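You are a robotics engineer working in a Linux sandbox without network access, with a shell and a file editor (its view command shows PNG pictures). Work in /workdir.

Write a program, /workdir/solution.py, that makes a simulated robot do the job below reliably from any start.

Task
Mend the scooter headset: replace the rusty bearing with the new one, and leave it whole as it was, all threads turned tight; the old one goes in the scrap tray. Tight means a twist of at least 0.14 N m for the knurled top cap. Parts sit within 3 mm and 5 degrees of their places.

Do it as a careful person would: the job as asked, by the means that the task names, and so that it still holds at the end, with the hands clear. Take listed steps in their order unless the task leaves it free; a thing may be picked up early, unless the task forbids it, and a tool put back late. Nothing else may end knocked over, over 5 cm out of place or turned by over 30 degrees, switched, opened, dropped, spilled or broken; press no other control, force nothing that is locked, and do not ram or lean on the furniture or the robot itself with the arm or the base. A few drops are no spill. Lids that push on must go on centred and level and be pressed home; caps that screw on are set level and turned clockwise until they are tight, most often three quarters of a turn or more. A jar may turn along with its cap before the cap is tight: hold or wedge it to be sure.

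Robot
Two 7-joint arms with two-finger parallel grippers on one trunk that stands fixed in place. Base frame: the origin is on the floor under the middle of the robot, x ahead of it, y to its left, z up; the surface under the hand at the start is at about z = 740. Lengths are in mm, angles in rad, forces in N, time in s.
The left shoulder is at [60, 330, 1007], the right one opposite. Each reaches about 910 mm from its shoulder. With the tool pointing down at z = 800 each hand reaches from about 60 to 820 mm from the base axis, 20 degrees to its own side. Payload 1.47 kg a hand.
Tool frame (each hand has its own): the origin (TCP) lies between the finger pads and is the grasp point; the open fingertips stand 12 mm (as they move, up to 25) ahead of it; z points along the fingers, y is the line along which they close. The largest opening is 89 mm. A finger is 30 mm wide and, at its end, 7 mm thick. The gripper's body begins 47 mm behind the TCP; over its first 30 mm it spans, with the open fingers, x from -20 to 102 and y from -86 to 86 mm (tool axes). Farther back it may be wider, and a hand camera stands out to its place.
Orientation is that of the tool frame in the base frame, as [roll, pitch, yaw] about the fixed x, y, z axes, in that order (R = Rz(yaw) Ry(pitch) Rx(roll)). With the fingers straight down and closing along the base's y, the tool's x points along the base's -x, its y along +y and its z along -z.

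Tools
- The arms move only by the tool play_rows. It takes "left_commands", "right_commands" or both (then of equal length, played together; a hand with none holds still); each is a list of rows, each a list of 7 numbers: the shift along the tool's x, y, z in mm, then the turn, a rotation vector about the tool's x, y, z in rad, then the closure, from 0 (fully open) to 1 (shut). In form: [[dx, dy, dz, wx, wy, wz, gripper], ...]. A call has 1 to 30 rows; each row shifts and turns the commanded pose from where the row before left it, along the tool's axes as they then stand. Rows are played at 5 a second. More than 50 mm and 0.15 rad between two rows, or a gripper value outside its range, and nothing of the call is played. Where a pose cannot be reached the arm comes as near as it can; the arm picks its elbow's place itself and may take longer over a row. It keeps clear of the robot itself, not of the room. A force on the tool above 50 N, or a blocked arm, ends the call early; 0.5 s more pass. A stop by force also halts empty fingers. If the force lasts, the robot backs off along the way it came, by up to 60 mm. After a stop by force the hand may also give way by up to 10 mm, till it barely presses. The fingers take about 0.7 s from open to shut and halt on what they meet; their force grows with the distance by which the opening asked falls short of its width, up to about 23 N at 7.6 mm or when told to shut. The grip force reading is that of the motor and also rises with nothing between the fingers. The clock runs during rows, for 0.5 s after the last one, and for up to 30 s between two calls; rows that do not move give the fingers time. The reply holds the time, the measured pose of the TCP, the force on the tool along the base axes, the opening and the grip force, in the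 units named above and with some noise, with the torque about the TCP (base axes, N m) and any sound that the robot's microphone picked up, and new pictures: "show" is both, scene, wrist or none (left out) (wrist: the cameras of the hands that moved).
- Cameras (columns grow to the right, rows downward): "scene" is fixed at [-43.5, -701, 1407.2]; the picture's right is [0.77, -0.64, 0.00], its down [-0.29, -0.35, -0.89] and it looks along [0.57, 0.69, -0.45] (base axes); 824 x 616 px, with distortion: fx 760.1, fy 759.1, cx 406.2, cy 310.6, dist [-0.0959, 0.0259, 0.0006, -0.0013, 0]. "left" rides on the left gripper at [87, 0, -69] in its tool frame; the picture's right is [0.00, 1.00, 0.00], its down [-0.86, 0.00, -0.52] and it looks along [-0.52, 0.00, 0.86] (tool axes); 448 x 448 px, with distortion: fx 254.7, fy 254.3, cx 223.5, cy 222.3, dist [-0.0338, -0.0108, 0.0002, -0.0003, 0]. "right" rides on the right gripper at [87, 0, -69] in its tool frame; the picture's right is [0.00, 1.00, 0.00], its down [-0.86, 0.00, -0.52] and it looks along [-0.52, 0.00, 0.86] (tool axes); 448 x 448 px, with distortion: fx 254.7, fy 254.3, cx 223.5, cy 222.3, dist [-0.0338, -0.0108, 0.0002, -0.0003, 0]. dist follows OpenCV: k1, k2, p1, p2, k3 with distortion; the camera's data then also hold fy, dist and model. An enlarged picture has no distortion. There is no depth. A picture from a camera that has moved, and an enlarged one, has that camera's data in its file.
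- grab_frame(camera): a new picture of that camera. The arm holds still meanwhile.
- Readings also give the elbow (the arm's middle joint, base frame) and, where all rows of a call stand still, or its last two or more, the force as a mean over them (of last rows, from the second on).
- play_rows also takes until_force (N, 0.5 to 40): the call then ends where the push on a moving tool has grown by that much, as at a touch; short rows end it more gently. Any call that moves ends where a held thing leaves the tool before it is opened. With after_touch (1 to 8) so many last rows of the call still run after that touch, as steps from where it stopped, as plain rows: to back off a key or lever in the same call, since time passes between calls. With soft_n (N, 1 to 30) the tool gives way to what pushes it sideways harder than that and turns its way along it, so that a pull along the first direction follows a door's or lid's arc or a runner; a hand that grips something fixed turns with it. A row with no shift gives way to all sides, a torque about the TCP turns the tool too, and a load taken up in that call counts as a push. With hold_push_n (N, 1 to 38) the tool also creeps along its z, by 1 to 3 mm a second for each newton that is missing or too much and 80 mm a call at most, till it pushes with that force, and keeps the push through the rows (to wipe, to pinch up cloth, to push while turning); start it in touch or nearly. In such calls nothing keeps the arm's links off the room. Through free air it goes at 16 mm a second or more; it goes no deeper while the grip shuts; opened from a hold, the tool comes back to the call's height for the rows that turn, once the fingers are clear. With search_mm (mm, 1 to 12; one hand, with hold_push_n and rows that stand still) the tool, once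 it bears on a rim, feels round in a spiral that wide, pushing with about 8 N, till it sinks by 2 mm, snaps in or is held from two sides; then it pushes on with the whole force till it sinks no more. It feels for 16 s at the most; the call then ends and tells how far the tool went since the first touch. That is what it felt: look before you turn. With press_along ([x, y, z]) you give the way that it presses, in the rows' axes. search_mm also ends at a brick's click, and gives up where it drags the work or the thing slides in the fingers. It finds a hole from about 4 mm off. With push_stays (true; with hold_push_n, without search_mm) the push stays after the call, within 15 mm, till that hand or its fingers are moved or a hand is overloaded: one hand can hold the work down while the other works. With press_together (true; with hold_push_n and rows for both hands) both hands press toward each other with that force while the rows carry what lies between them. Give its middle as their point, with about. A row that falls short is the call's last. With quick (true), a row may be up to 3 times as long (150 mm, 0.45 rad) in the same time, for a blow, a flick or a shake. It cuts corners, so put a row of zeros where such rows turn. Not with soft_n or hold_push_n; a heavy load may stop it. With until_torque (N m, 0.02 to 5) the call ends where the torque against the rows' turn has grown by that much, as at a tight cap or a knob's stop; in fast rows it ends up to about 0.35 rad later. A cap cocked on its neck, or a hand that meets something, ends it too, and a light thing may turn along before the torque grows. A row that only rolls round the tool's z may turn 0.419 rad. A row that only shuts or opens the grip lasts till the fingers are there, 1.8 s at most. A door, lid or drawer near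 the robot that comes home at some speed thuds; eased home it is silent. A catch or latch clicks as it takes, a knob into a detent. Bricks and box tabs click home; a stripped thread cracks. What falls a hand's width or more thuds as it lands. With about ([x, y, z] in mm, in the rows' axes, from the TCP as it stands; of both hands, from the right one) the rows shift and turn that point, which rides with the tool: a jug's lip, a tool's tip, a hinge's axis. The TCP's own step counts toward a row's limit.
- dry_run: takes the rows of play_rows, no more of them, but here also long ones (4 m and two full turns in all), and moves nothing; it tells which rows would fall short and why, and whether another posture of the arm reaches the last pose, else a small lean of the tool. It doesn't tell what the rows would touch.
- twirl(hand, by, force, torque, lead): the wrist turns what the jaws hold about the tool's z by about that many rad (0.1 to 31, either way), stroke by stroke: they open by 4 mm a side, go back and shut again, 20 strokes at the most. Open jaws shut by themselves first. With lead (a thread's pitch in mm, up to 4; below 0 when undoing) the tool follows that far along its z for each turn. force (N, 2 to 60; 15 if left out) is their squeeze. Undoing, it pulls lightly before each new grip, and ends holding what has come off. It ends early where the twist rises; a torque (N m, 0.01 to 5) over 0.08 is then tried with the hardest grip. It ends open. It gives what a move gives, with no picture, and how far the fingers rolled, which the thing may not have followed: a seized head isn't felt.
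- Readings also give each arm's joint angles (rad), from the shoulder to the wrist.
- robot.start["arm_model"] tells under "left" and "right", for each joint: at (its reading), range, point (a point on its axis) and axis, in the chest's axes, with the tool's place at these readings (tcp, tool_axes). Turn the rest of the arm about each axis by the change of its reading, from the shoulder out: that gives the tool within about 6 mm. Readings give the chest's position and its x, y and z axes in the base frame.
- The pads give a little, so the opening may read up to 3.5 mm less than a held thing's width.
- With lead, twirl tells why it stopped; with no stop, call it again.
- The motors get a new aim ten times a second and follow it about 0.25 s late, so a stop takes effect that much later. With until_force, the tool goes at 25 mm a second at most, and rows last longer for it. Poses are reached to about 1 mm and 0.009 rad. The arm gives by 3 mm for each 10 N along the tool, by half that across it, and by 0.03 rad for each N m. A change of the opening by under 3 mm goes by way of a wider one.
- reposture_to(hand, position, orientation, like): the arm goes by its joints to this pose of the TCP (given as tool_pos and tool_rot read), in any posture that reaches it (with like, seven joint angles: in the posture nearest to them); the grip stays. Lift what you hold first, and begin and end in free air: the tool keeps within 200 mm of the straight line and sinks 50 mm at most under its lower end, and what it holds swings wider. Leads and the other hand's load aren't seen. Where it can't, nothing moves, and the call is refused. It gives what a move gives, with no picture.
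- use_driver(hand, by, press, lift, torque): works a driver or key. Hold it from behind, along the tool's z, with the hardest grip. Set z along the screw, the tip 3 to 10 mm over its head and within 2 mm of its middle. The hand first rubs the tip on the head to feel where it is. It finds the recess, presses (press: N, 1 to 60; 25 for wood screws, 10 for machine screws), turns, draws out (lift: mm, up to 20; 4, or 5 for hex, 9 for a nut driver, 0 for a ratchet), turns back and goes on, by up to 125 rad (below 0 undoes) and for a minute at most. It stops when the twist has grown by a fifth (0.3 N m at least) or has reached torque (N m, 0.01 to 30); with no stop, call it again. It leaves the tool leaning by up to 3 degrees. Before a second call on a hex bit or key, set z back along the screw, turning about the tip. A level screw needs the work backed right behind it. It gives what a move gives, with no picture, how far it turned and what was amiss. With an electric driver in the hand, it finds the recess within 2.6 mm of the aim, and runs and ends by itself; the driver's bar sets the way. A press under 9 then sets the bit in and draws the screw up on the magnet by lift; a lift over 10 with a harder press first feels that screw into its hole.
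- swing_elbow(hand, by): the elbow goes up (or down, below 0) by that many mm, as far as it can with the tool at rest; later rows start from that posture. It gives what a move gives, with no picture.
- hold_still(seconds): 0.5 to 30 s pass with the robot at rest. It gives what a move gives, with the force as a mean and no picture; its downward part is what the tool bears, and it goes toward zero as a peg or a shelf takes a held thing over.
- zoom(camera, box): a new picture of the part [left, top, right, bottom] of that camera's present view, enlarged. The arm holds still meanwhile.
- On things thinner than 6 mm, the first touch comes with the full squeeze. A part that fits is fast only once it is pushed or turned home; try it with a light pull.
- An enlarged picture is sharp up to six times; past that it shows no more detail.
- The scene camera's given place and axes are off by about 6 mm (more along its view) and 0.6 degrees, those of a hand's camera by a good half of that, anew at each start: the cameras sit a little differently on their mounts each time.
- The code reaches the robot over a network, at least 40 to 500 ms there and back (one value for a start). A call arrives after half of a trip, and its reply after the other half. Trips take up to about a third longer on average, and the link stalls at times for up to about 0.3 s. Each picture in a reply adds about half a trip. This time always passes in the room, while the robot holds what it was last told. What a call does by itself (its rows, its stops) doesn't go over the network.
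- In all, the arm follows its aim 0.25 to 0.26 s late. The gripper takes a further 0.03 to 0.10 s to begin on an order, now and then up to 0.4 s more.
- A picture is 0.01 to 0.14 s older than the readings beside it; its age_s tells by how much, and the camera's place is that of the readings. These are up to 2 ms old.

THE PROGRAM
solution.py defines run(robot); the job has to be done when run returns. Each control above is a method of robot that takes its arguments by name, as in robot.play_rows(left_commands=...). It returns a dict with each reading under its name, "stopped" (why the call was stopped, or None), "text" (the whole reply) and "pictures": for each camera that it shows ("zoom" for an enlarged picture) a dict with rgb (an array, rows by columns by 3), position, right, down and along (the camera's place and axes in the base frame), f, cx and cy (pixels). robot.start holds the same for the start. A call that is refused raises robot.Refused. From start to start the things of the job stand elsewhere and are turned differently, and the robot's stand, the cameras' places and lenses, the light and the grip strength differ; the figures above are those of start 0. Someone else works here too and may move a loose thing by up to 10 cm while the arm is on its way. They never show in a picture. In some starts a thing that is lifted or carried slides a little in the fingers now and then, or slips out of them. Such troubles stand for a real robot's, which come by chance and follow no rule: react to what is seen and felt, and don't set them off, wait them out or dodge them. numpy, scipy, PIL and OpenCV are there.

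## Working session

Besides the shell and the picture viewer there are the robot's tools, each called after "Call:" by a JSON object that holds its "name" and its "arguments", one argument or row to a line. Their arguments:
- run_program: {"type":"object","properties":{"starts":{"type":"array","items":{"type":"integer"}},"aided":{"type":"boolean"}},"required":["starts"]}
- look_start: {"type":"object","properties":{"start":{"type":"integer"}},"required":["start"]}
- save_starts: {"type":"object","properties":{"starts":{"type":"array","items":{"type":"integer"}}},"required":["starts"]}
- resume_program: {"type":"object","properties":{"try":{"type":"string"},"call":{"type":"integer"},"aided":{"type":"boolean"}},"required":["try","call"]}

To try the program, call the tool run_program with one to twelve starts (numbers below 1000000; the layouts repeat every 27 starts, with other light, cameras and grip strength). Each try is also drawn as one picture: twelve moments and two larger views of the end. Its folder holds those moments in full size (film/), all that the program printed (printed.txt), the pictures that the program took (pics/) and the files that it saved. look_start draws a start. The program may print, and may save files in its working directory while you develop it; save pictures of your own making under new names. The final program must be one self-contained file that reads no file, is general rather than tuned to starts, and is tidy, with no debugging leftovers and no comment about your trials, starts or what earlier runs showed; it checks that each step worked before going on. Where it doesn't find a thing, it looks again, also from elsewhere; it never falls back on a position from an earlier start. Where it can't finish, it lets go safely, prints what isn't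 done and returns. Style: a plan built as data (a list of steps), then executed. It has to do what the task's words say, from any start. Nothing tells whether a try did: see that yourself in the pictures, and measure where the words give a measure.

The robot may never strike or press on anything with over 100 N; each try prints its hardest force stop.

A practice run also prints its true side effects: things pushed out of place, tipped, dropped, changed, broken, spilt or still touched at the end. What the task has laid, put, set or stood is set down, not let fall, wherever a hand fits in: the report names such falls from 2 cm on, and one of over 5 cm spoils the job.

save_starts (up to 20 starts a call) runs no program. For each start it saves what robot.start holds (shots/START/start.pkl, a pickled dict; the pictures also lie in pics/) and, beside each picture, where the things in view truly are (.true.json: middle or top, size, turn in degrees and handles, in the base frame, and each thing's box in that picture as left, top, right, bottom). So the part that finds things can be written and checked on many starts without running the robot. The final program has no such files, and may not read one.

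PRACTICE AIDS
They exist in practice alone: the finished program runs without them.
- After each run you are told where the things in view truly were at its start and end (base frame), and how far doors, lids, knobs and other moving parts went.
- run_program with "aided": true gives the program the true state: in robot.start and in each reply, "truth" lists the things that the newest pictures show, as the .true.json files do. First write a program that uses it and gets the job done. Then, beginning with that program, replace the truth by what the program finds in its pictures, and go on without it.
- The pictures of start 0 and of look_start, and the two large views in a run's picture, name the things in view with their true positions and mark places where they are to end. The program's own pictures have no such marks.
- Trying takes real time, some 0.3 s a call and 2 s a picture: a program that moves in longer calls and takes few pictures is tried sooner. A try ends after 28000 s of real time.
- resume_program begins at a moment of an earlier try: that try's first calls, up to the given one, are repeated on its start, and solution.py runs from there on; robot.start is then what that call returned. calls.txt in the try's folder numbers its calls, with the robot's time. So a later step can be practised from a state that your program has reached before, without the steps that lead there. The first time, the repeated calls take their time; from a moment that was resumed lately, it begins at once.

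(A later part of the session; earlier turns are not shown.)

```bash
cd /workdir && sed -n 330,760p main.py
```

```text
def lug_heading(view, top):
    """The way in which the clamp's two lugs point."""
    ways = unit(np.arange(0, 360, 0.25))
    points = top - 3 * UP + np.linspace(25, 30, 6)[:, None, None] * ways
    orange = (view.sample(view.likeness(ANY_ORANGE), points) > 0.5).mean(0) > 0.5
    rough = bearing_of(orange @ ways)
    turns = wrap(np.arange(0, 360, 0.25) - rough)
    turns = turns[orange & (np.abs(turns) < 35)]
    if len(turns) < 60 or not 28 < np.ptp(turns) < 55:
        raise Mishap("the clamp's lugs are not to be seen")
    return wrap(rough + (turns.min() + turns.max()) / 2)


def tray_corners(view, guess, reach):
    """The corners of the tray's rim, or None unless its whole outline is seen."""
    plan, places = view.ground_plan(RED, guess, reach)
    mask = cv2.morphologyEx((plan > 0.5).astype(np.uint8), cv2.MORPH_OPEN, np.ones((3, 3)))
    count, labels, stats, _ = cv2.connectedComponentsWithStats(mask)
    large = [label for label in range(1, count) if stats[label, cv2.CC_STAT_AREA] > 400]
    if not large:
        return None
    box = cv2.minAreaRect(places[np.isin(labels, large)][:, :2].astype(np.float32))
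    if np.abs(np.sort(box[1]) - TRAY_SIZE).max() > 16:
        return None
    return np.array([at_height(corner, guess[2]) for corner in cv2.boxPoints(box)])


def ring_of(radius, *heights):
    return np.vstack([radius * AROUND[::3] + height * UP for height in heights])


# The clamp in its own frame (x along the lugs) as convex pieces: corners, shade, place in depth.
GROUND, PAINT, BOLT = range(3)
CLAMP_PIECES = [(ring_of(20.25, -20, 20), PAINT, (0, 0, 0)),
                (np.array(list(product((19, 32), (-9.7, 9.7), (-20, 20)))), PAINT, (26, 0, 0)),
                *[(ring_of(4.3, -10, -14)[:, [0, 2, 1]] + (26, 0, z), BOLT, (26, -12, 0)) for z in (-10, 10)],
                *[(ring_of(2.4, 10)[:, [0, 2, 1]] + (26, 0, z), BOLT, (26, 10, 0)) for z in (-10, 10)]]
CLAMP_MOUTHS = (ring_of(14.6, -20), ring_of(14.6, 20))
# The ways in which it can lie: tilt, spin and the height of its middle.
CLAMP_RESTS = ((0, 0, 20), (180, 0, 20), (90, 70, 20), (90, -70, 20), (90, 0, 32), (90, 180, 20))


def clamp_rest(view, guess, ground, may_be_over):
    """How the clamp lies near guess, by its outline and its bolts; or None."""
    scale = 2 * np.linalg.norm(guess - view.position) / view.focal[0]
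    dark = BLACK._replace(saturation=(-1, 0.62), value=(-1, 0.55 * np.median(view.rgb.max(-1))))
    paint, bolts = (cv2.resize(view.likeness(colour), None, fx=scale, fy=scale, interpolation=cv2.INTER_AREA)
                    for colour in (ANY_ORANGE, dark))

    def misfit(values, tilt, spin, height):
        middle, axes = at_height(values, ground + height), attitude(values[2], tilt, spin)
        eye, drawing = (view.position - middle) @ axes, np.zeros(paint.shape, np.uint8)

        def outline(corners):
            return cv2.convexHull((view.pixels(middle + corners @ axes.T) * scale * 8).astype(np.int32))

        for corners, shade, _ in sorted(CLAMP_PIECES, key=lambda piece: -np.linalg.norm(eye - piece[2])):
            cv2.fillConvexPoly(drawing, outline(corners), shade, shift=3)
        area, bore = cv2.intersectConvexConvex(*map(outline, CLAMP_MOUTHS))
        if area > 0:
            cv2.fillConvexPoly(drawing, bore.astype(np.int32), GROUND, shift=3)
        gain = (2 * paint[drawing == PAINT] - 1).sum() + 4 * (bolts[drawing == BOLT] - 0.3).sum()
        return -gain / max(paint.sum(), 2500) + (0.1 if tilt and not may_be_over else 0)

    fits = []
    for way in CLAMP_RESTS:
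        starts = [at_height(guess - 3 * attitude(heading, *way[:2])[:, 0], heading) for heading in range(0, 360, 15)]
        for start in sorted(starts, key=lambda values: misfit(values, *way))[:4]:
            search = dict(initial_simplex=np.vstack([start, start + np.diag([3, 3, 8])]), xatol=0.3, fatol=0.01)
            fit = minimize(misfit, start, way, method='Nelder-Mead', options=search)
            fits.append((fit.fun, tuple(fit.x), way))
    miss, values, (tilt, spin, height) = min(fits)
    axes = attitude(values[2], tilt, spin)
    return Rest(at_height(values, ground + height), axes[:, 2], axes[:, 0]) if miss < -0.45 else None


def cap_rest(view, guess, ground):
    """How the cap lies near guess, by the rims of its head: level, keeled over or on its rim; or None."""
    sight = view.position - guess
    shades = cv2.GaussianBlur(np.sqrt(view.rgb), (0, 0), 0.3 * view.focal[0] / np.linalg.norm(sight))
    grid = np.array([[(x, y, 0.0)] for x, y in product(range(-12, 13), repeat=2)])

    def edginess(points, tangents):
        across = np.cross(tangents, sight)
        across *= 0.7 / np.linalg.norm(across, axis=1, keepdims=True)
        inner, outer = (view.sample(shades, points + sign * across) for sign in (-1, 1))
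        return np.minimum(np.linalg.norm(outer - inner, axis=-1) / 0.08, 1)

    def fit(heading, tilt, height):
        middles, axes = view.in_line(guess, ground + height) + grid, attitude(heading, tilt)
        ways, axis = AROUND[::2] @ axes.T, axes[:, 2]
        near = math.copysign(CAP.body / 2, sight @ axis) * axis
        shown = ways @ sight > 0
        rims = np.vstack([near + 18.6 * ways, 18.6 * ways[shown] - near])
        score = (edginess(middles + rims, np.cross(axis, np.vstack([ways, ways[shown]]))) - 0.35).sum(-1) / len(ways)
        if tilt == 90:
            ends = np.array([side * axes[:, 1] + along * axis for side in (-18.6, 18.6) for along in (-5, -2, 2, 5)])
            score *= edginess(middles + ends, axis[None]).reshape(-1, 2, 4).mean(-1).min(-1)
        return score.max(), Rest(middles[np.argmax(score), 0], axis)

    score, rest = max(fit(0, 0, 19), fit(0, 0, 7), key=lambda result: result[0])
    if score < 0.82:
        tumbled = [fit(heading, *way) for heading in range(0, 360, 10) for way in ((41, 17.7), (90, 19))]
        DEBUG.append((round(score,2), *[round(max(s for s, r in tumbled[k::2]),2) for k in (0,1)]))
        score, rest = max((score, rest), *tumbled, key=lambda result: result[0])
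    if abs(rest.axis[2]) < 0.1:
        ends = view.sample(view.rgb, rest.middle + np.array([[[-13], [13]]]) * rest.axis).max(-1)[0]
        rest = rest._replace(axis=rest.axis * (1 if ends[0] < ends[1] else -1))
    return rest if score > 0.4 else None

def rim_rest(view, ring, guess, ground):
    """How a ring near guess stands on its rim or leans steeply; or None."""
    width = ring.hold.width
    for rough in patches(view, ring, view.in_line(guess, ground + width / 2), 35):
        plan, places = view.ground_plan(rim_colour(view, ring), rough, 40)
        points = places[(plan > 0.4) & (RADIUS < width / 2 + 7)][:, :2]
        ways = np.linalg.svd(points - points.mean(0), full_matrices=False)[2]
        low, high = np.percentile(points @ ways.T, (1, 99), axis=0)
        length, breadth = high - low
        if -12 < length - width < 5 and breadth < 0.8 * width:
            return Rest(at_height((low + high) / 2 @ ways, ground + width / 2), at_height(ways[1], 0))
    return None


def upside_down(view, part, top, lugs):
    if part is CLAMP:
        heads = np.array(list(product((23.5, 25, 27, 28.5), (11.5, 12.3, 13.1), (-10,))))
        right, left = (view.sample(view.rgb, (top + heads * (1, side, 1) @ attitude(bearing_of(lugs), 0).T)[None])
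                       for side in (-1, 1))
        return (left @ (1, 0, -0.8)).mean() < (right @ (1, 0, -0.8)).mean()
    if part.underside is None:
        return False
    radii, half, contrast = part.underside
    return np.median(view.contrast(top, np.array(radii), half), axis=-1).max() > contrast


def make_out(view, part, guess, ground, may_be_over):
    """How the part rests on the ground near guess, or None if it is not there."""
    middle = view.in_line(guess, ground + min(part.height, 28))
    found = spots(view, part, middle, 30)
    if not found and part is CAP and may_be_over:
        found = patches(view, part, middle, 30)
    if not found:
        return None if part in (CAP, CLAMP) else rim_rest(view, part, guess, ground)
    rough, lugs = found[0], None
    if part in (CAP, CLAMP):
        rest = cap_rest(view, rough, ground) if part is CAP else clamp_rest(view, rough, ground, may_be_over)
        if rest is None or abs(rest.axis[2]) < 0.9:
            return rest
        rough, lugs = view.in_line(rest.middle + part.body / 2 * UP, ground + part.height), rest.lugs
    top, share = fit_circles(view, rough, part.edges, 3, 14)
    if share < 0.25:
        top = rough
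    if may_be_over and upside_down(view, part, top, lugs):
        return Rest(view.in_line(top, ground + part.body) - part.body / 2 * UP, -UP, lugs)
    raised = part.height < 20 and share > 0.4 and top[2] > ground + part.height + 0.6 * STAND
    level = ground + part.height + (STAND if raised else 0)
    squarely = part is not CLAMP or angle_between(view.position - top, UP) < 15
    sure = share > 0.4 and abs(top[2] - level) < 5 and squarely
    return Rest(view.in_line(top, level) - part.body / 2 * UP, UP, lugs, sure)


# ---------------------------------------------------------------- moving

def fingertip(opening):
    """How far the fingertips stand ahead of the TCP; they swing on links as they close."""
    return math.sqrt(55 ** 2 - (opening / 2 - 9) ** 2) - 29.94


def pinch(hold):
    """The point of the pads that takes the part, in the tool's frame."""
    return np.array([hold.corner, 0.0, fingertip(hold.width)])


class Place(namedtuple('Place', 'hold point heading')):
    """Where the hand is: the pinch of a hold at a point, with the fingers leaning toward heading."""

    @property
    def axes(self):
        (c, s), (cl, sl) = ((math.cos(a), math.sin(a)) for a in np.radians([self.heading, self.hold.lean]))
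        return np.array([[c * cl, s, c * sl], [s * cl, -c, s * sl], [sl, 0, -cl]])

    @property
    def pose(self):
        axes = self.axes
        return self.point - axes @ pinch(self.hold), axes

    def moved(self, by):
        return self._replace(point=self.point + by)

    def at_height(self, z):
        return self._replace(point=at_height(self.point, z))

    def leaning(self, lean):
        return self._replace(hold=self.hold._replace(lean=lean))

    def resembles(self, other, within):
        return (np.linalg.norm(self.point - other.point) < within and abs(self.heading - other.heading) < 22
                and self.hold.lean == other.hold.lean)


def path(places, step):
    """The places after the first with more between them, at most step and 8 degrees apart."""
    found = []
    for a, b in zip(places, places[1:]):
        shift, turn, lean = b.point - a.point, b.heading - a.heading, b.hold.lean - a.hold.lean
        count = max(1, math.ceil(max(np.linalg.norm(shift) / step, math.hypot(turn, lean) / 7.9)))
        found += [Place(b.hold, a.point + shift * share, a.heading + turn * share).leaning(a.hold.lean + lean * share)
                  for share in np.linspace(0, 1, count + 1)[1:]]
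    return found


@lru_cache
def hand_outline(opening):
    """Balls (x, y, z, radius) in the tool's frame: the fingers, the body, the camera and the wrist."""
    half, tip = opening / 2, fingertip(opening)
    finger = [*[(x, half + 3.5, tip - 4, 4.5) for x in (-11, 0, 11)], *[(x, half + 5, tip - 20, 8) for x in (-7, 7)]]
    body = [(0, half + 13, -25, 17), (0, 0.6 * half + 38, -52, 20), (0, 35, -88, 32)]
    middle = [(88, 0, -72, 20), (55, 0, -92, 20), (0, 0, -125, 43), (0, 0, -185, 45), (0, 0, -WRIST_BACK, 58)]
    return np.array([(x, side * y, z, r) for x, y, z, r in finger + body for side in (-1, 1)] + middle)


FINGER_BALLS, FOREARM_BALLS = 10, 6


def wrist_and_elbow(place):
    """Where the wrist is, and about where the elbow is when it is up."""
    position, axes = place.pose
    wrist = position - WRIST_BACK * axes[:, 2]
    span = np.linalg.norm(wrist - SHOULDER)
    bend = math.acos(np.clip((UPPER_ARM ** 2 + span ** 2 - FOREARM ** 2) / (2 * UPPER_ARM * span), -1, 1))
    rise = math.asin((wrist - SHOULDER)[2] / span) + bend
    return wrist, SHOULDER + UPPER_ARM * (math.cos(rise) * unit(bearing_of(wrist - SHOULDER)) + math.sin(rise) * UP)


def hand_balls(place):
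    """Balls (x, y, z, radius) in the base frame that cover the open hand."""
    position, axes = place.pose
    balls = hand_outline(round(min(place.hold.width + place.hold.play, OPEN)))
    return np.column_stack([position + balls[:, :3] @ axes.T, balls[:, 3]])


def underside(balls):
    return (balls[:, 2] - balls[:, 3]).min()


def strain(place):
    """A cost for how near the arm comes to its limits there."""
    wrist, elbow = wrist_and_elbow(place)
    span, skew = np.linalg.norm(wrist - SHOULDER), place.heading - bearing_of(wrist - SHOULDER)
    bend = angle_between(wrist - elbow, place.axes[:, 2])
    return (2 * max(0, 290 - span) + 3 * max(0, span - 670) + 2 * max(0, 30 - bend) + 2 * max(0, bend - 115)
            + 3 * max(0, abs(skew) - 135))


class Arm:
    """A model of the right arm, to foresee where its joints go as it follows the hand."""

    def __init__(self, start):
        model, chest = start['arm_model']['right'], np.array(start['chest axes'])
        self.readings, self.limits = np.array(model['at']), np.array(model['range']) + (0.03, -0.03)
        self.limits[3] = ELBOW_RANGE
        self.points = start['chest position'] + np.array([*model['point'], model['tcp']]) @ chest
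        self.axes, self.tool = np.array(model['axis']) @ chest, (model['tool_axes'] @ chest).T

    def bent(self, joints):
        """The places of the joints and the TCP, the joints' axes and the tool's axes."""
        turns = Rotation.from_rotvec(self.axes * (joints - self.readings)[:, None]).as_matrix()
        turns = np.array(list(accumulate(turns, np.matmul)))
        links, axes = (np.einsum('nij,nj->ni', turns, ways) for ways in (np.diff(self.points, axis=0), self.axes))
        return np.cumsum([self.points[0], *links], axis=0), axes, turns[-1] @ self.tool

    def forearm(self, joints, places):
        """Balls that cover the forearm on its way through the places; None if a joint comes to its end.

        The joints change as little as they can from one place to the next.
        """
        low, high = np.minimum(self.limits[:, 0], joints - 0.02), np.maximum(self.limits[:, 1], joints + 0.02)
        balls = []
        for position, tool in (place.pose for place in places):
            for _ in range(8):
                points, axes, now = self.bent(joints)
                miss = np.append((position - points[-1]) / 300, Rotation.from_matrix(tool @ now.T).as_rotvec())
                if np.linalg.norm(miss) < 0.01:
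                    break
                rates = np.hstack([np.cross(axes, points[-1] - points[:-1]) / 300, axes])
                step = rates @ np.linalg.solve(rates.T @ rates + 1e-4 * np.eye(6), miss)
                joints = joints + step / max(1, np.abs(step).max() / 0.3)
            if np.linalg.norm(miss) > 0.01 or np.any((joints < low) | (joints > high)):
                return None
            housing = [points[5] + side * axes[5] for side in (-35, 35)]
            balls += [[*point, 52] for point in (*np.linspace(points[3], points[5], 5)[:-1], *housing)]
        return np.array(balls)


class Hand:
    """The right hand with its camera."""

    def __init__(self, robot):
        self.robot = robot
        self.state = robot.start
        self.closure = 0.0
        self.load = None          # the part in the fingers
        self.load_width = 0
        self.hold = RING          # how it is held
        self.lost = None          # the part that has just slipped
        self.aim = None           # the place that it was last sent to
        self.barred = []          # the aims on the way to which it was stopped
        self.mount = np.zeros(6)
        self.balance = np.ones(3)
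        self.lens = View(robot.start['pictures']['right'])
        self.eye = (self.lens.position - self.position) @ self.axes
        self.eye_axes = self.axes.T @ self.lens.axes

    @property
    def position(self):
        return np.array(self.state['right_tool_pos'], float)

    @property
    def axes(self):
        return Rotation.from_euler('xyz', self.state['right_tool_rot']).as_matrix()

    @property
    def heading(self):
        return in_wrist_range(bearing_of(self.axes[:, 1]) + 90)

    @property
    def force(self):
        return np.array(self.state.get('right_mean force', self.state['right_ft_force']), float)

    @property
    def twist(self):
        return self.state['right_wrist_torque'][2]

    @property
    def opening(self):
        return self.state['right_grip_width']

    @property
    def joints(self):
        return np.array(self.state['right_joint angles'], float)

    @property
    def wound_up(self):
        return abs(self.joints[2]) > 0.7 or abs(self.joints[4]) > 2.1 or self.joints[5] < -0.3

    def point(self, hold):
        return self.position + self.axes @ pinch(hold)

    def place(self, hold):
        ahead = self.axes[:, 2]
        lean = math.degrees(math.atan2(ahead @ unit(self.heading), -ahead[2]))
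        return Place(hold._replace(lean=lean), self.point(hold), self.heading)

    def rows_to(self, poses, longest=1):
        rows, (position, axes) = [], (self.position, self.axes)
        for next_position, next_axes in poses:
            shift, turn = next_position - position, Rotation.from_matrix(axes.T @ next_axes).as_rotvec()
            count = 1 + int(max(np.linalg.norm(shift) / 49, np.linalg.norm(turn) / 0.149) / longest)
            for i in range(count):
                now = axes @ Rotation.from_rotvec(turn * i / count).as_matrix()
                rows.append([*(shift @ now / count).tolist(), *(turn / count).tolist(), self.closure])
            position, axes = next_position, next_axes
        return rows

    def still(self, count):
        return [[0, 0, 0, 0, 0, 0, self.closure]] * count

    def play(self, rows, **limit):
        """Plays the rows and tells why they stopped, if they did."""
        for first in range(0, len(rows), 30):
            self.state = self.robot.play_rows(right_commands=rows[first:first + 30], **limit)
            stopped = self.state['stopped']
            if self.load and (self.opening < self.load_width - 3.5 or 'left the tool' in (stopped or '')):
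                self.lost, self.load = self.load, None
                raise Mishap(f'the {self.lost.name} slipped in the fingers')
            if stopped:
                return stopped
        return None

    def follow(self, poses, **limit):
        """Goes through the poses and comes to rest; True if the limit on force or twist ended that."""
        stopped = self.play(self.rows_to(poses) + self.still(2), **limit)
        if stopped and 'left the tool' in stopped:
            nearest = np.argmin([np.linalg.norm(position - self.position) + 200 * np.linalg.norm(axes - self.axes)
                                 for position, axes in poses])
            return self.follow(poses[nearest:], **limit)
        if stopped:
            self.play(self.still(2))
            if not limit or 'asked' not in stopped:
                self.barred.append(self.aim)
                raise Mishap(f'the arm was stopped ({stopped})')
        elif np.linalg.norm(self.position - poses[-1][0]) > 15:
            raise Mishap('the arm fell short of its aim')
        return bool(stopped)

    def move(self, *places, step=40, **limit):
        self.aim = places[-1]
        return self.follow([place.pose for place in path([self.place(places[0].hold), *places], step)], **limit)

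    def shift(self, by, step=40, **limit):
        shares = np.linspace(0, 1, math.ceil(np.linalg.norm(by) / step + 1e-9) + 1)[1:]
        return self.follow([(self.position + share * by, self.axes) for share in shares], **limit)

    def can_move(self, *places):
        """Whether the arm gets through the places."""
        way = path([self.place(places[0].hold), *places], 40)
        rows = self.rows_to([place.pose for place in way[::-math.ceil(len(way) / 30)][::-1]], longest=10)
        return 'fall short' not in self.robot.dry_run(right_commands=rows)['text']

    def trim(self, place, within=0.6):
        """Takes up the small miss with which a move ends."""
        for _ in range(3):
            miss = place.point - self.point(place.hold)
            if np.linalg.norm(miss) > within:
                self.move(place.moved(-0.4 * miss))

    def steady_twist(self):
        """The twist as a mean of several readings."""
        readings = [self.twist]
        for _ in range(2):
            self.play(self.still(1))
            readings.append(self.twist)
        return np.mean(readings)

    def set_opening(self, opening):
        self.load = None
        closure = float(np.clip(1 - opening / OPEN, 0, 1))
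        if closure != self.closure:
            self.closure = closure
```

```bash
cd /workdir && sed -n 760,1240p main.py
```

```text
            self.closure = closure
            self.play(self.still(3))

    def open_for(self, hold):
        self.set_opening(hold.width + hold.play)

    def grasp(self, part, hold, slack=0):
        """Shuts the fingers; True if they halt at the width of the hold."""
        self.set_opening(0)
        if max(hold.width - 3.5 - slack, 4) < self.opening < hold.width + 1.5 + (slack if part in (CAP, CLAMP) else 0):
            self.load, self.hold, self.load_width = part, hold, self.opening
        return self.load is part

    def unwind(self, place):
        """Goes to the place by the joints, ending in an easy posture."""
        position, axes = place.pose
        orientation = Rotation.from_matrix(axes).as_euler('xyz')
        self.state = self.robot.reposture_to(hand='right', position=position.tolist(),
                                             orientation=orientation.tolist(), like=EASY_POSTURE)
        self.play(self.still(2))

    def look(self):
        return View(self.robot.grab_frame(camera='right')['pictures']['right'], self.mount, self.balance)

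    def look_at(self, point, size):
        """An enlarged picture that spans about size around point."""
        self.lens.position, self.lens.axes = self.position + self.axes @ self.eye, self.axes @ self.eye_axes
        edge = min(self.lens.rgb.shape[:2])
        half = np.clip(self.lens.focal[0] * size / 2 / np.linalg.norm(point - self.lens.position), edge / 12, edge / 2)
        middle = np.clip(self.lens.pixels(point), half, edge - half)
        box = [int(value) for value in (*(middle - half), *(middle + half))]
        return View(self.robot.zoom(camera='right', box=box)['pictures']['zoom'], self.mount, self.balance)


# ---------------------------------------------------------------- the bench

def block_table(blocks):
    """The blocks as rows of the lower corner, the upper corner and the radius."""
    return np.array([[*np.array(spans).T.ravel(), radius] for *spans, radius in blocks]).reshape(-1, 7)


class Bench:
    """What is known of the things on the board."""

    def __init__(self, top):
        self.top = top            # middle of the steerer's top
        self.rear = -90           # heading from the headset to the rear wheel, and of the clamp's lugs
        self.tray = None          # corners of its rim
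        self.stand = None         # where the new bearing stood
        self.stack = [OLD, BLUE, COVER, GOLD, PURPLE, CLAMP, CAP]
        self.lying = {}           # the Rest of each loose part
        self.fallen = set()       # the parts that have slipped and may have turned over
        self.strokes = 0          # how many strokes the cap has been screwed in by

    @property
    def board(self):
        return self.top[2] - BOARD_DROP

    @property
    def front(self):
        return in_wrist_range(self.rear + 180)

    @property
    def frame(self):
        return np.array([unit(self.rear - 90), unit(self.rear), UP])

    def spot(self, side, back, height=0):
        return at_height(self.top, self.board) + np.array([side, back, height]) @ self.frame

    def local(self, points):
        return (points - at_height(self.top, self.board)) @ self.frame.T

    def seat(self, part):
        return self.top + part.seat * UP

    def carry_height(self, part):
        """Height of the pinch at which the part passes over the headset."""
        over = CAP.seat if CAP in self.stack else 0
        return self.top[2] + over + 14 + max(part.height - part.grip, 12)

    def in_tray(self, point, margin=0):
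        if self.tray is None:
            return False
        return cv2.pointPolygonTest(self.tray[:, :2].astype(np.float32), tuple(point[:2]), True) > margin

    def at_headset(self, point):
        return apart(point, self.top) < 25

    def ground(self, point):
        """The height of what a part at that place stands on."""
        if self.at_headset(point):
            return self.top[2] + (CLAMP.seat if CLAMP in self.stack else -10)
        side, back, _ = self.local(point)
        on_board = BOARD_SIDES[0] < side < BOARD_SIDES[1] and BOARD_ENDS[0] < back < BOARD_ENDS[1]
        return self.board + (TRAY_FLOOR if self.in_tray(point) else 0) - (0 if on_board else BOARD_THICK)

    def footing(self, part, point):
        """The height of what that part stands on at that place: the ground or another part."""
        return max([self.ground(point), *[top[2] for top in self.perches(part) if apart(top, point) < 28]])

    def perches(self, part):
        """The tops of the other loose parts, if that part may have fallen on one of them."""
        return [rest.middle + other.body / 2 * UP for other, rest in self.lying.items()
                if other is not part and part in self.fallen]

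    def in_bounds(self, point):
        room = self.room(np.array([[*at_height(point, self.board), 0]]), block_table(OUT_OF_BOUNDS))
        return room > 10 and self.local(point)[0] < TABLE_SIDE and not self.at_headset(point)

    def note_loose(self, part, point):
        self.stack = [other for other in self.stack if other is not part]
        self.lying[part] = Rest(at_height(point, self.ground(point) + part.height / 2))

    def post(self, top, radius):
        side, back, height = self.local(top)
        return (side, side), (back, back), (-BOARD_THICK, height), radius

    def fixtures(self, low=False):
        """The blocks that the hand must never touch; the board is one of them if the hand is to go beside it."""
        headset = self.post(self.seat(CAP) if CAP in self.stack else self.top, 20)
        board = (BOARD_SIDES, BOARD_ENDS, (-BOARD_THICK, 0), 0)
        return block_table([*SCOOTER, *OUT_OF_BOUNDS, headset, *[board] * low])

    def clutter(self, but=None):
        """The blocks of the small things on the board."""
        blocks = [] if self.stand is None else [self.post(self.stand, 18)]
        if self.tray is not None:
            blocks += [self.post(point, 2) for ends in zip(self.tray, np.roll(self.tray, 1, axis=0))
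                       for point in np.linspace(*ends, 12, endpoint=False)]
        for part, rest in self.lying.items():
            if part is not but:
                level = abs(rest.axis[2]) > 0.9
                top = rest.middle + (part.body / 2 if level else 20) * UP
                blocks.append(self.post(top, part.hold.width / 2 if level else 26))
                if rest.lugs is not None:
                    blocks.append(self.post(top + 24 * at_height(rest.lugs, 0), 12))
        return block_table(blocks)

    def blocks(self, but=None):
        return np.vstack([self.fixtures(), self.clutter(but)])

    def room(self, balls, blocks):
        """The least room between the balls and the blocks."""
        centres = self.local(balls[:, :3])[:, None]
        gaps = np.maximum(np.maximum(blocks[:, :3] - centres, centres - blocks[:, 3:6]), 0)
        sideways = np.maximum(np.hypot(gaps[..., 0], gaps[..., 1]) - blocks[:, 6], 0)
        return (np.hypot(sideways, gaps[..., 2]) - balls[:, 3:]).min(initial=1000)

    def room_at(self, point, but=None):
        """How far the nearest thing on the board is from that place."""
        return self.room(np.array([[*at_height(point, self.board + 2), 0]]), self.blocks(but))

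    def bay(self):
        """The free place near the headset over which parts go up and down."""
        def cost(back):
            spot = self.spot(ROW - 10, back, 60)
            crowding = 200 if self.in_tray(spot) else 2 * max(0, 55 - self.room_at(spot))
            return 0.15 * abs(back) + crowding + strain(Place(RING, spot, self.front))

        return self.spot(ROW - 10, min(range(-120, 300, 20), key=cost), 50)


# ---------------------------------------------------------------- the job

# way_in: the last, straight stretch to the place
Option = namedtuple('Option', 'cost place way_in note', defaults=(np.zeros(3), None))


class Job:
    def __init__(self, robot):
        self.robot = robot
        self.hand = Hand(robot)
        self.arm = Arm(robot.start)
        self.bench = None
        self.trail = deque(maxlen=3)          # the last ways that the hand went
        self.offset = None        # from the pinch to the held part's top centre, in the tool's frame
        self.lean = None          # the lean at which the held part is upright

    # ------------------------------------------------------------ finding ways

    def clearance(self, places, blocks):
        """The least room that the hand and its load have at these places."""
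        balls = [hand_balls(place) for place in places]
        if self.hand.load:
            balls += [[[*place.point, 25]] for place in places]
        return self.bench.room(np.vstack(balls), blocks)

    def arm_follows(self, places, blocks):
        """Whether the arm gets through the places, clear of the blocks and of the robot itself."""
        hand, bench = self.hand, self.bench
        balls = self.arm.forearm(hand.joints, path([hand.place(places[0].hold), *places], 30))
        if balls is None or underside(balls) < min(bench.board + 3, underside(balls[:FOREARM_BALLS]) - 1):
            return False
        needed = min(10, bench.room(balls[:FOREARM_BALLS], blocks) - 3)
        return bench.room(balls, blocks) >= needed and hand.can_move(*places)

    def route(self, place, way_in=np.zeros(3)):
        """A clear way to where the way in to the place begins: up, across and down, as low as can be; or None.

        Wide turns are made high up, where the wrist is well bent, and with the tool upright if need be.
        """
        start, end = self.hand.place(place.hold), place.moved(-way_in)
        blocks, top = self.bench.blocks(), self.bench.top[2]
        needed = np.clip(self.clearance([end], blocks) - 1, 0, 8)
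        low = max(start.point[2], end.point[2])
        least = max(low, top + 20) if abs(end.heading - start.heading) > WIDE_TURN else low
        heights = [z for z in sorted([low + 20, low + 50, low + 110, top + 20, top + 60, top + 100]) if z > least]
        heights = [least] + [z for z in heights if z <= top + 100]
        plain = [[start.at_height(z), end.at_height(z), end] for z in heights]
        upright = [[start.moved(25 * UP), start.leaning(20).at_height(z), end.leaning(20).at_height(z),
                    end.moved(25 * UP), end] for z in heights if z > low + 60]
        leans_back = min(start.hold.lean, end.hold.lean) < -5 and least > low
        for way in upright + plain if leans_back else plain + upright:
            if self.clearance([way[0], *path(way, 15)], blocks) >= needed and self.arm_follows([*way, place], blocks):
                return way
        return None

    def go(self, way):
        """Follows a way; behind the scooter, where little is known, ready to stop at a touch."""
        hand = self.hand
        self.trail.append([hand.place(way[0].hold), *way])
        side, _, height = self.bench.local(way[-1].point)
        if side > -40 or height > BOARD_DROP:
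            hand.move(*way)
        elif hand.move(*way, until_force=10):
            hand.barred.append(way[-1])
            raise Mishap('the hand met something behind the scooter')

    def travel(self, place):
        way = self.route(place)
        if way is None and self.ease_arm(always=True):
            way = self.route(place)
        if way is None:
            raise Mishap('there is no clear way for the hand')
        self.go(way)

    def ease_arm(self, always=False):
        """Puts the empty arm back in an easy posture if it has wound itself up; True if it did.

        Where no way leads up into free air, the hand first goes back the way it came.
        """
        hand, bench = self.hand, self.bench
        if hand.load or not (always or hand.wound_up):
            return False
        free_air, blocks = Place(RING, bench.spot(110, 40, BOARD_DROP + 110), bench.front), bench.blocks()
        while True:
            overhead = hand.place(RING).at_height(free_air.point[2])
            way = self.route(free_air) or self.route(overhead) or self.route(overhead.leaning(20))
            if way:
                hand.move(*way)
                hand.unwind(free_air)
                self.trail.clear()
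                return True
            if not self.trail:
                return False
            back = self.trail.pop()[::-1]
            if self.clearance(path([hand.place(back[0].hold), *back], 15), blocks) < 0 or not hand.can_move(*back):
                return False
            hand.move(*back)

    def drawback(self, option, fixtures, clutter):
        """The cost of an option with that of straining the arm and of crowding things; infinite if it can't be."""
        bench, place = self.bench, option.place
        cost = strain(place)
        if cost > 250 or underside(hand_balls(place)[FINGER_BALLS:]) < bench.board + 2:
            return math.inf
        if any(place.resembles(other, 90) for other in self.hand.barred):
            cost += 1000
        sweep = np.vstack([hand_balls(place.moved(-share * option.way_in)) for share in (0, 0.2, 0.5, 1)])
        shut = hand_balls(place._replace(hold=place.hold._replace(play=0)))
        room = bench.room(sweep, fixtures[bool(bench.ground(place.point) < bench.board)])
        spare = bench.room(np.vstack([sweep, shut]), clutter)
        if room < 1 or spare < -4:
            return math.inf
        return option.cost + cost + 6 * max(0, 10 - min(room, spare)) + 100 * max(0, 1 - spare)

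    def go_to_best(self, options, but=None):
        """Goes to where the way in of the best option begins, of those that are clear and in reach; tells which."""
        fixtures, clutter = [self.bench.fixtures(low) for low in (False, True)], self.bench.clutter(but)
        rated, barred = [(self.drawback(option, fixtures, clutter), option) for option in options], []
        for cost, option in sorted(rated, key=lambda entry: entry[0]):
            if cost == math.inf or len(barred) > 40:
                break
            if not any(option.place.resembles(other.place, 50) and np.allclose(option.way_in, other.way_in, atol=15)
                       for other in barred):
                way = self.route(option.place, option.way_in)
                if way:
                    self.go(way)
                    return option
                barred.append(option)
        return None

    # ------------------------------------------------------------ looking round

    def rest_left_arm(self):
        self.hand.state = self.robot.reposture_to(hand='left', **LEFT_REST)
        if np.linalg.norm(np.subtract(self.hand.state['left_tool_pos'], LEFT_REST['position'])) > 30:
            raise Mishap('the left arm is not out of the way')

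    def find_headset(self):
        hand, rays = self.hand, []
        lookouts = [Place(RING, np.array(point, float), 90) for point in LOOKOUTS]
        hand.unwind(lookouts[0])
        for lookout in lookouts:
            hand.move(lookout)
            overview = hand.look()
            ray = clamp_ray(overview)
            if ray is None:
                continue
            clamps = [point for point, gap in (crossing(ray, other) for other in rays) if gap < 15]
            if clamps:
                break
            rays.append(ray)
        else:
            raise Mishap('the headset is not to be seen')
        guess = clamps[0] + (CAP.seat + CLAMP.height / 2 - 5) * UP
        hand.balance = hand.balance * white_balance(overview, Bench(guess - CAP.seat * UP))
        hand.move(Place(RING, guess + 65 * UP, 90))
        view = hand.look_at(guess, 130)
        for rough in spots(view, CAP, guess, 35):
            top, share = fit_circles(view, rough, CAP.edges, 5, 24)
            if share > 0.3:
                break
        else:
            raise Mishap('the top cap is not to be seen')
        self.bench = Bench(top - CAP.seat * UP)
        self.calibrate(CAP)
        self.bench.rear = self.clamp_heading()

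    def cap_heading(self, turn):
        return bearing_of(self.bench.top - SHOULDER) + turn

    def calibrate(self, part):
        """Looks at the topmost part from all sides, to learn its place and the camera's seat."""
        hand, bench, pictures = self.hand, self.bench, []
        mount, centre = hand.mount, bench.seat(part)
        self.ease_arm()
        self.travel(Place(RING, centre + 30 * UP, bench.front))
        for hold, heading in ((RING, bench.front), (CAP.hold, self.cap_heading(50)), (CAP.hold, self.cap_heading(-50)),
                              (RING, self.cap_heading(-55)), (CAP.hold, self.cap_heading(0))):
            hand.move(Place(hold, centre + (22 if hold is RING else 16) * UP, heading))
            pictures.append(hand.look_at(centre, 85).picture)
        for span, depth in ((9, 10), (2, 4), (1, 2)):
            views = [View(picture, mount, hand.balance) for picture in pictures]
            fits = [fit_circles(view, centre, part.edges, span, depth) for view in views]
            mount, centre, miss = solve_mount(views, [fit[0] for fit in fits])
        if miss > 0.9 or min(fit[1] for fit in fits) < 0.25:
            raise Mishap(f'the views of the {part.name} do not agree')
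        hand.mount, bench.top = mount, centre - part.seat * UP

    def clamp_heading(self):
        bench = self.bench
        self.travel(Place(RING, bench.top + 40 * UP, bench.front))
        return lug_heading(self.hand.look_at(bench.seat(CLAMP), 90), bench.seat(CLAMP))

    def find_tray(self):
        bench = self.bench
        for side, back in ((110, 60), (130, -70), (130, 250), (20, 130), (-70, 250)):
            self.travel(Place(RING, bench.spot(side, back, BOARD_DROP + 60), bench.front))
            corners = tray_corners(self.hand.look(), bench.spot(70, 0, TRAY_RIM), 450)
            if corners is not None:
                bench.tray = corners
                return
        raise Mishap('the scrap tray is not to be seen')

    def inspect(self, target, size, rises):
        """A picture of target from one of those heights, from straight above if that can be; or None."""
        bench, options = self.bench, []
        hold, scooter = corner_hold(self.hand.opening, 45, 0), block_table(SCOOTER)
        sides, slants, turns = (0, 60, -60, 130, -130, 220), (0, 0.3, 0.8), (0, -30, -60, -90, 30)
        for rise, side, slant, turn in product(rises, sides, slants, turns):
            if slant == 0 and (side or size > 150):
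                continue
            heading = bench.front + turn
            away = side * bench.frame[0] - slant * (rise + EYE_HEIGHT) * unit(heading)
            place = Place(hold, target + rise * UP + away, heading)
            position, axes = place.pose
            sight = position + axes @ self.hand.eye - target
            if abs(sight @ axes[:, 1]) < 0.65 * abs(sight @ axes @ self.hand.eye_axes[:, 2]):
                line = np.array([[*(target + share * sight), 0] for share in np.arange(0.15, 1, 0.07)])
                hidden = 0 if size > 150 or target[2] > bench.top[2] else max(0, 24 - bench.room(line, scooter))
                options.append(Option(0.4 * rise + 0.5 * abs(side) + 90 * slant + 0.3 * abs(turn) + 15 * hidden, place))
        if self.go_to_best(options) or (self.ease_arm() and self.go_to_best(options)):
            return self.hand.look_at(target, size)
        return None

    def strays(self, view, part, spot):
        """The places in a wide picture where the part might stand on its rim."""
        fingers = view.pixels(hand_balls(self.hand.place(Hold(OPEN, 0, 0, 0)))[:FINGER_BALLS, :3])
        return [place for place in patches(view, part, spot + part.hold.width / 2 * UP, 230)
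                if np.linalg.norm(fingers - view.pixels(place), axis=1).min() > 0.15 * view.focal[0]
                and self.bench.ground(place) >= self.bench.board and self.bench.room_at(place, part) > 0]

    def likely_places(self, part):
        """Yields where the part was last, then whatever looks like it from there outward, then what might be it."""
        bench, doubtful = self.bench, []
        tried = [rest.middle for other, rest in bench.lying.items() if other is not part and part is CAP]
        sweep = [bench.spot(side, back) for side in (ROW, -110) for back in range(-530, 700, 240)]
        last = bench.lying[part].middle if part in bench.lying else bench.spot(ROW, 0)
        sweep.sort(key=lambda spot: apart(spot, last))
        if part in bench.lying:
            if not bench.at_headset(last) or self.on_top(part, self.look_at_headset(part)):
                yield last
            sweep.insert(0, at_height(last, bench.board))
        for spot in sweep:
            view = self.inspect(spot, 340, (170, 260, 350))
            if view is None:
                continue
            guesses = list(filter(bench.in_bounds, spots(view, part, spot + min(part.height, 22) * UP, 230)))[:3]
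            for perch in bench.perches(part):
                guesses += spots(view, part, perch + part.height * UP, 22)
            for guess in guesses:
                if all(apart(guess, other) > 20 for other in tried):
                    tried.append(guess)
                    yield guess
            if part is not CLAMP:
                doubtful += [place for place in self.strays(view, part, spot)
                             if all(apart(place, other) > 20 for other in doubtful)]
        yield from sorted(doubtful, key=lambda place: apart(place, last))[:10]
        if part in bench.fallen and self.on_top(part, self.look_at_headset(part)):
            yield bench.top

    def locate(self, part, shunned=()):
        """Finds out where and how a loose part lies, passing over the shunned places."""
        bench = self.bench
        self.ease_arm()
        self.hand.set_opening(OPEN)
        for guess in self.likely_places(part):
            for _ in range(3):
                ground = bench.footing(part, guess)
                view = self.inspect(at_height(guess, ground + part.height), 100, (40, 100, 180, 270))
                rest = view and make_out(view, part, at_height(guess, ground + part.height), ground,
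                                         may_be_over=part in bench.fallen)
                if rest is None or any(apart(rest.middle, place) < 20 for place in shunned):
                    break
                if apart(rest.middle, guess) < 9 and bench.footing(part, rest.middle) == ground:
                    bench.lying[part] = rest
                    return rest
                guess = rest.middle
        if part in bench.fallen:
            self.note_loss(part, bench.top)
        raise Mishap(f'the {part.name} is not to be found')

    def find_new_bearing(self):
        self.bench.stand = self.locate(NEW).middle - NEW.body / 2 * UP

    def sight_steerer(self, view):
        """Follows the steerer's top, as the scooter gives a little in its chocks."""
        for span in (4, 14):
            top, share = fit_circles(view, self.bench.top, STEERER_EDGES, span, 0)
            if share > 0.55:
                self.bench.top = at_height(top, self.bench.top[2])
                return

    def look_at_headset(self, part):
        """A picture of the steerer's top and of the part's seat."""
        bench = self.bench
        if part is CAP:
            self.travel(Place(RING, bench.seat(CAP) + 30 * UP, bench.front))
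            return self.hand.look_at(bench.seat(CAP), 85)
        self.travel(Place(RING, bench.top + 50 * unit(bench.rear) + 30 * UP, bench.front))
        view = self.hand.look_at((bench.seat(part) + bench.top) / 2, 90)
        self.sight_steerer(view)
        return view

    def bare_clamp(self, view):
        """The share of the fitted clamp's top that the picture shows."""
        return view.sample(view.likeness(ANY_ORANGE), (self.bench.seat(CLAMP) + 17.5 * AROUND)[None]).mean()

    def ring_share(self, part, view, rise):
        """The share of a ring's near side that the picture shows that far above its seat."""
        near_side = unit(self.bench.rear + np.arange(-60, 61, 5.0))
        face = np.linspace(part.band[0] + 0.7, part.band[1] - 0.7, 4)[:, None, None] * near_side
        return view.sample(view.likeness(part.colour), self.bench.seat(part) + rise * UP + face).mean()

    def seated(self, part, view):
        """Whether the picture shows the part at its seat."""
        if part is not CAP:
            return self.ring_share(part, view, 0) > 0.4
        top, share = fit_circles(view, self.bench.seat(CAP), CAP.edges, 4, 8)
        return share > 0.3 and apart(top, self.bench.top) < 3 and self.bare_clamp(view) < 0.2
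```

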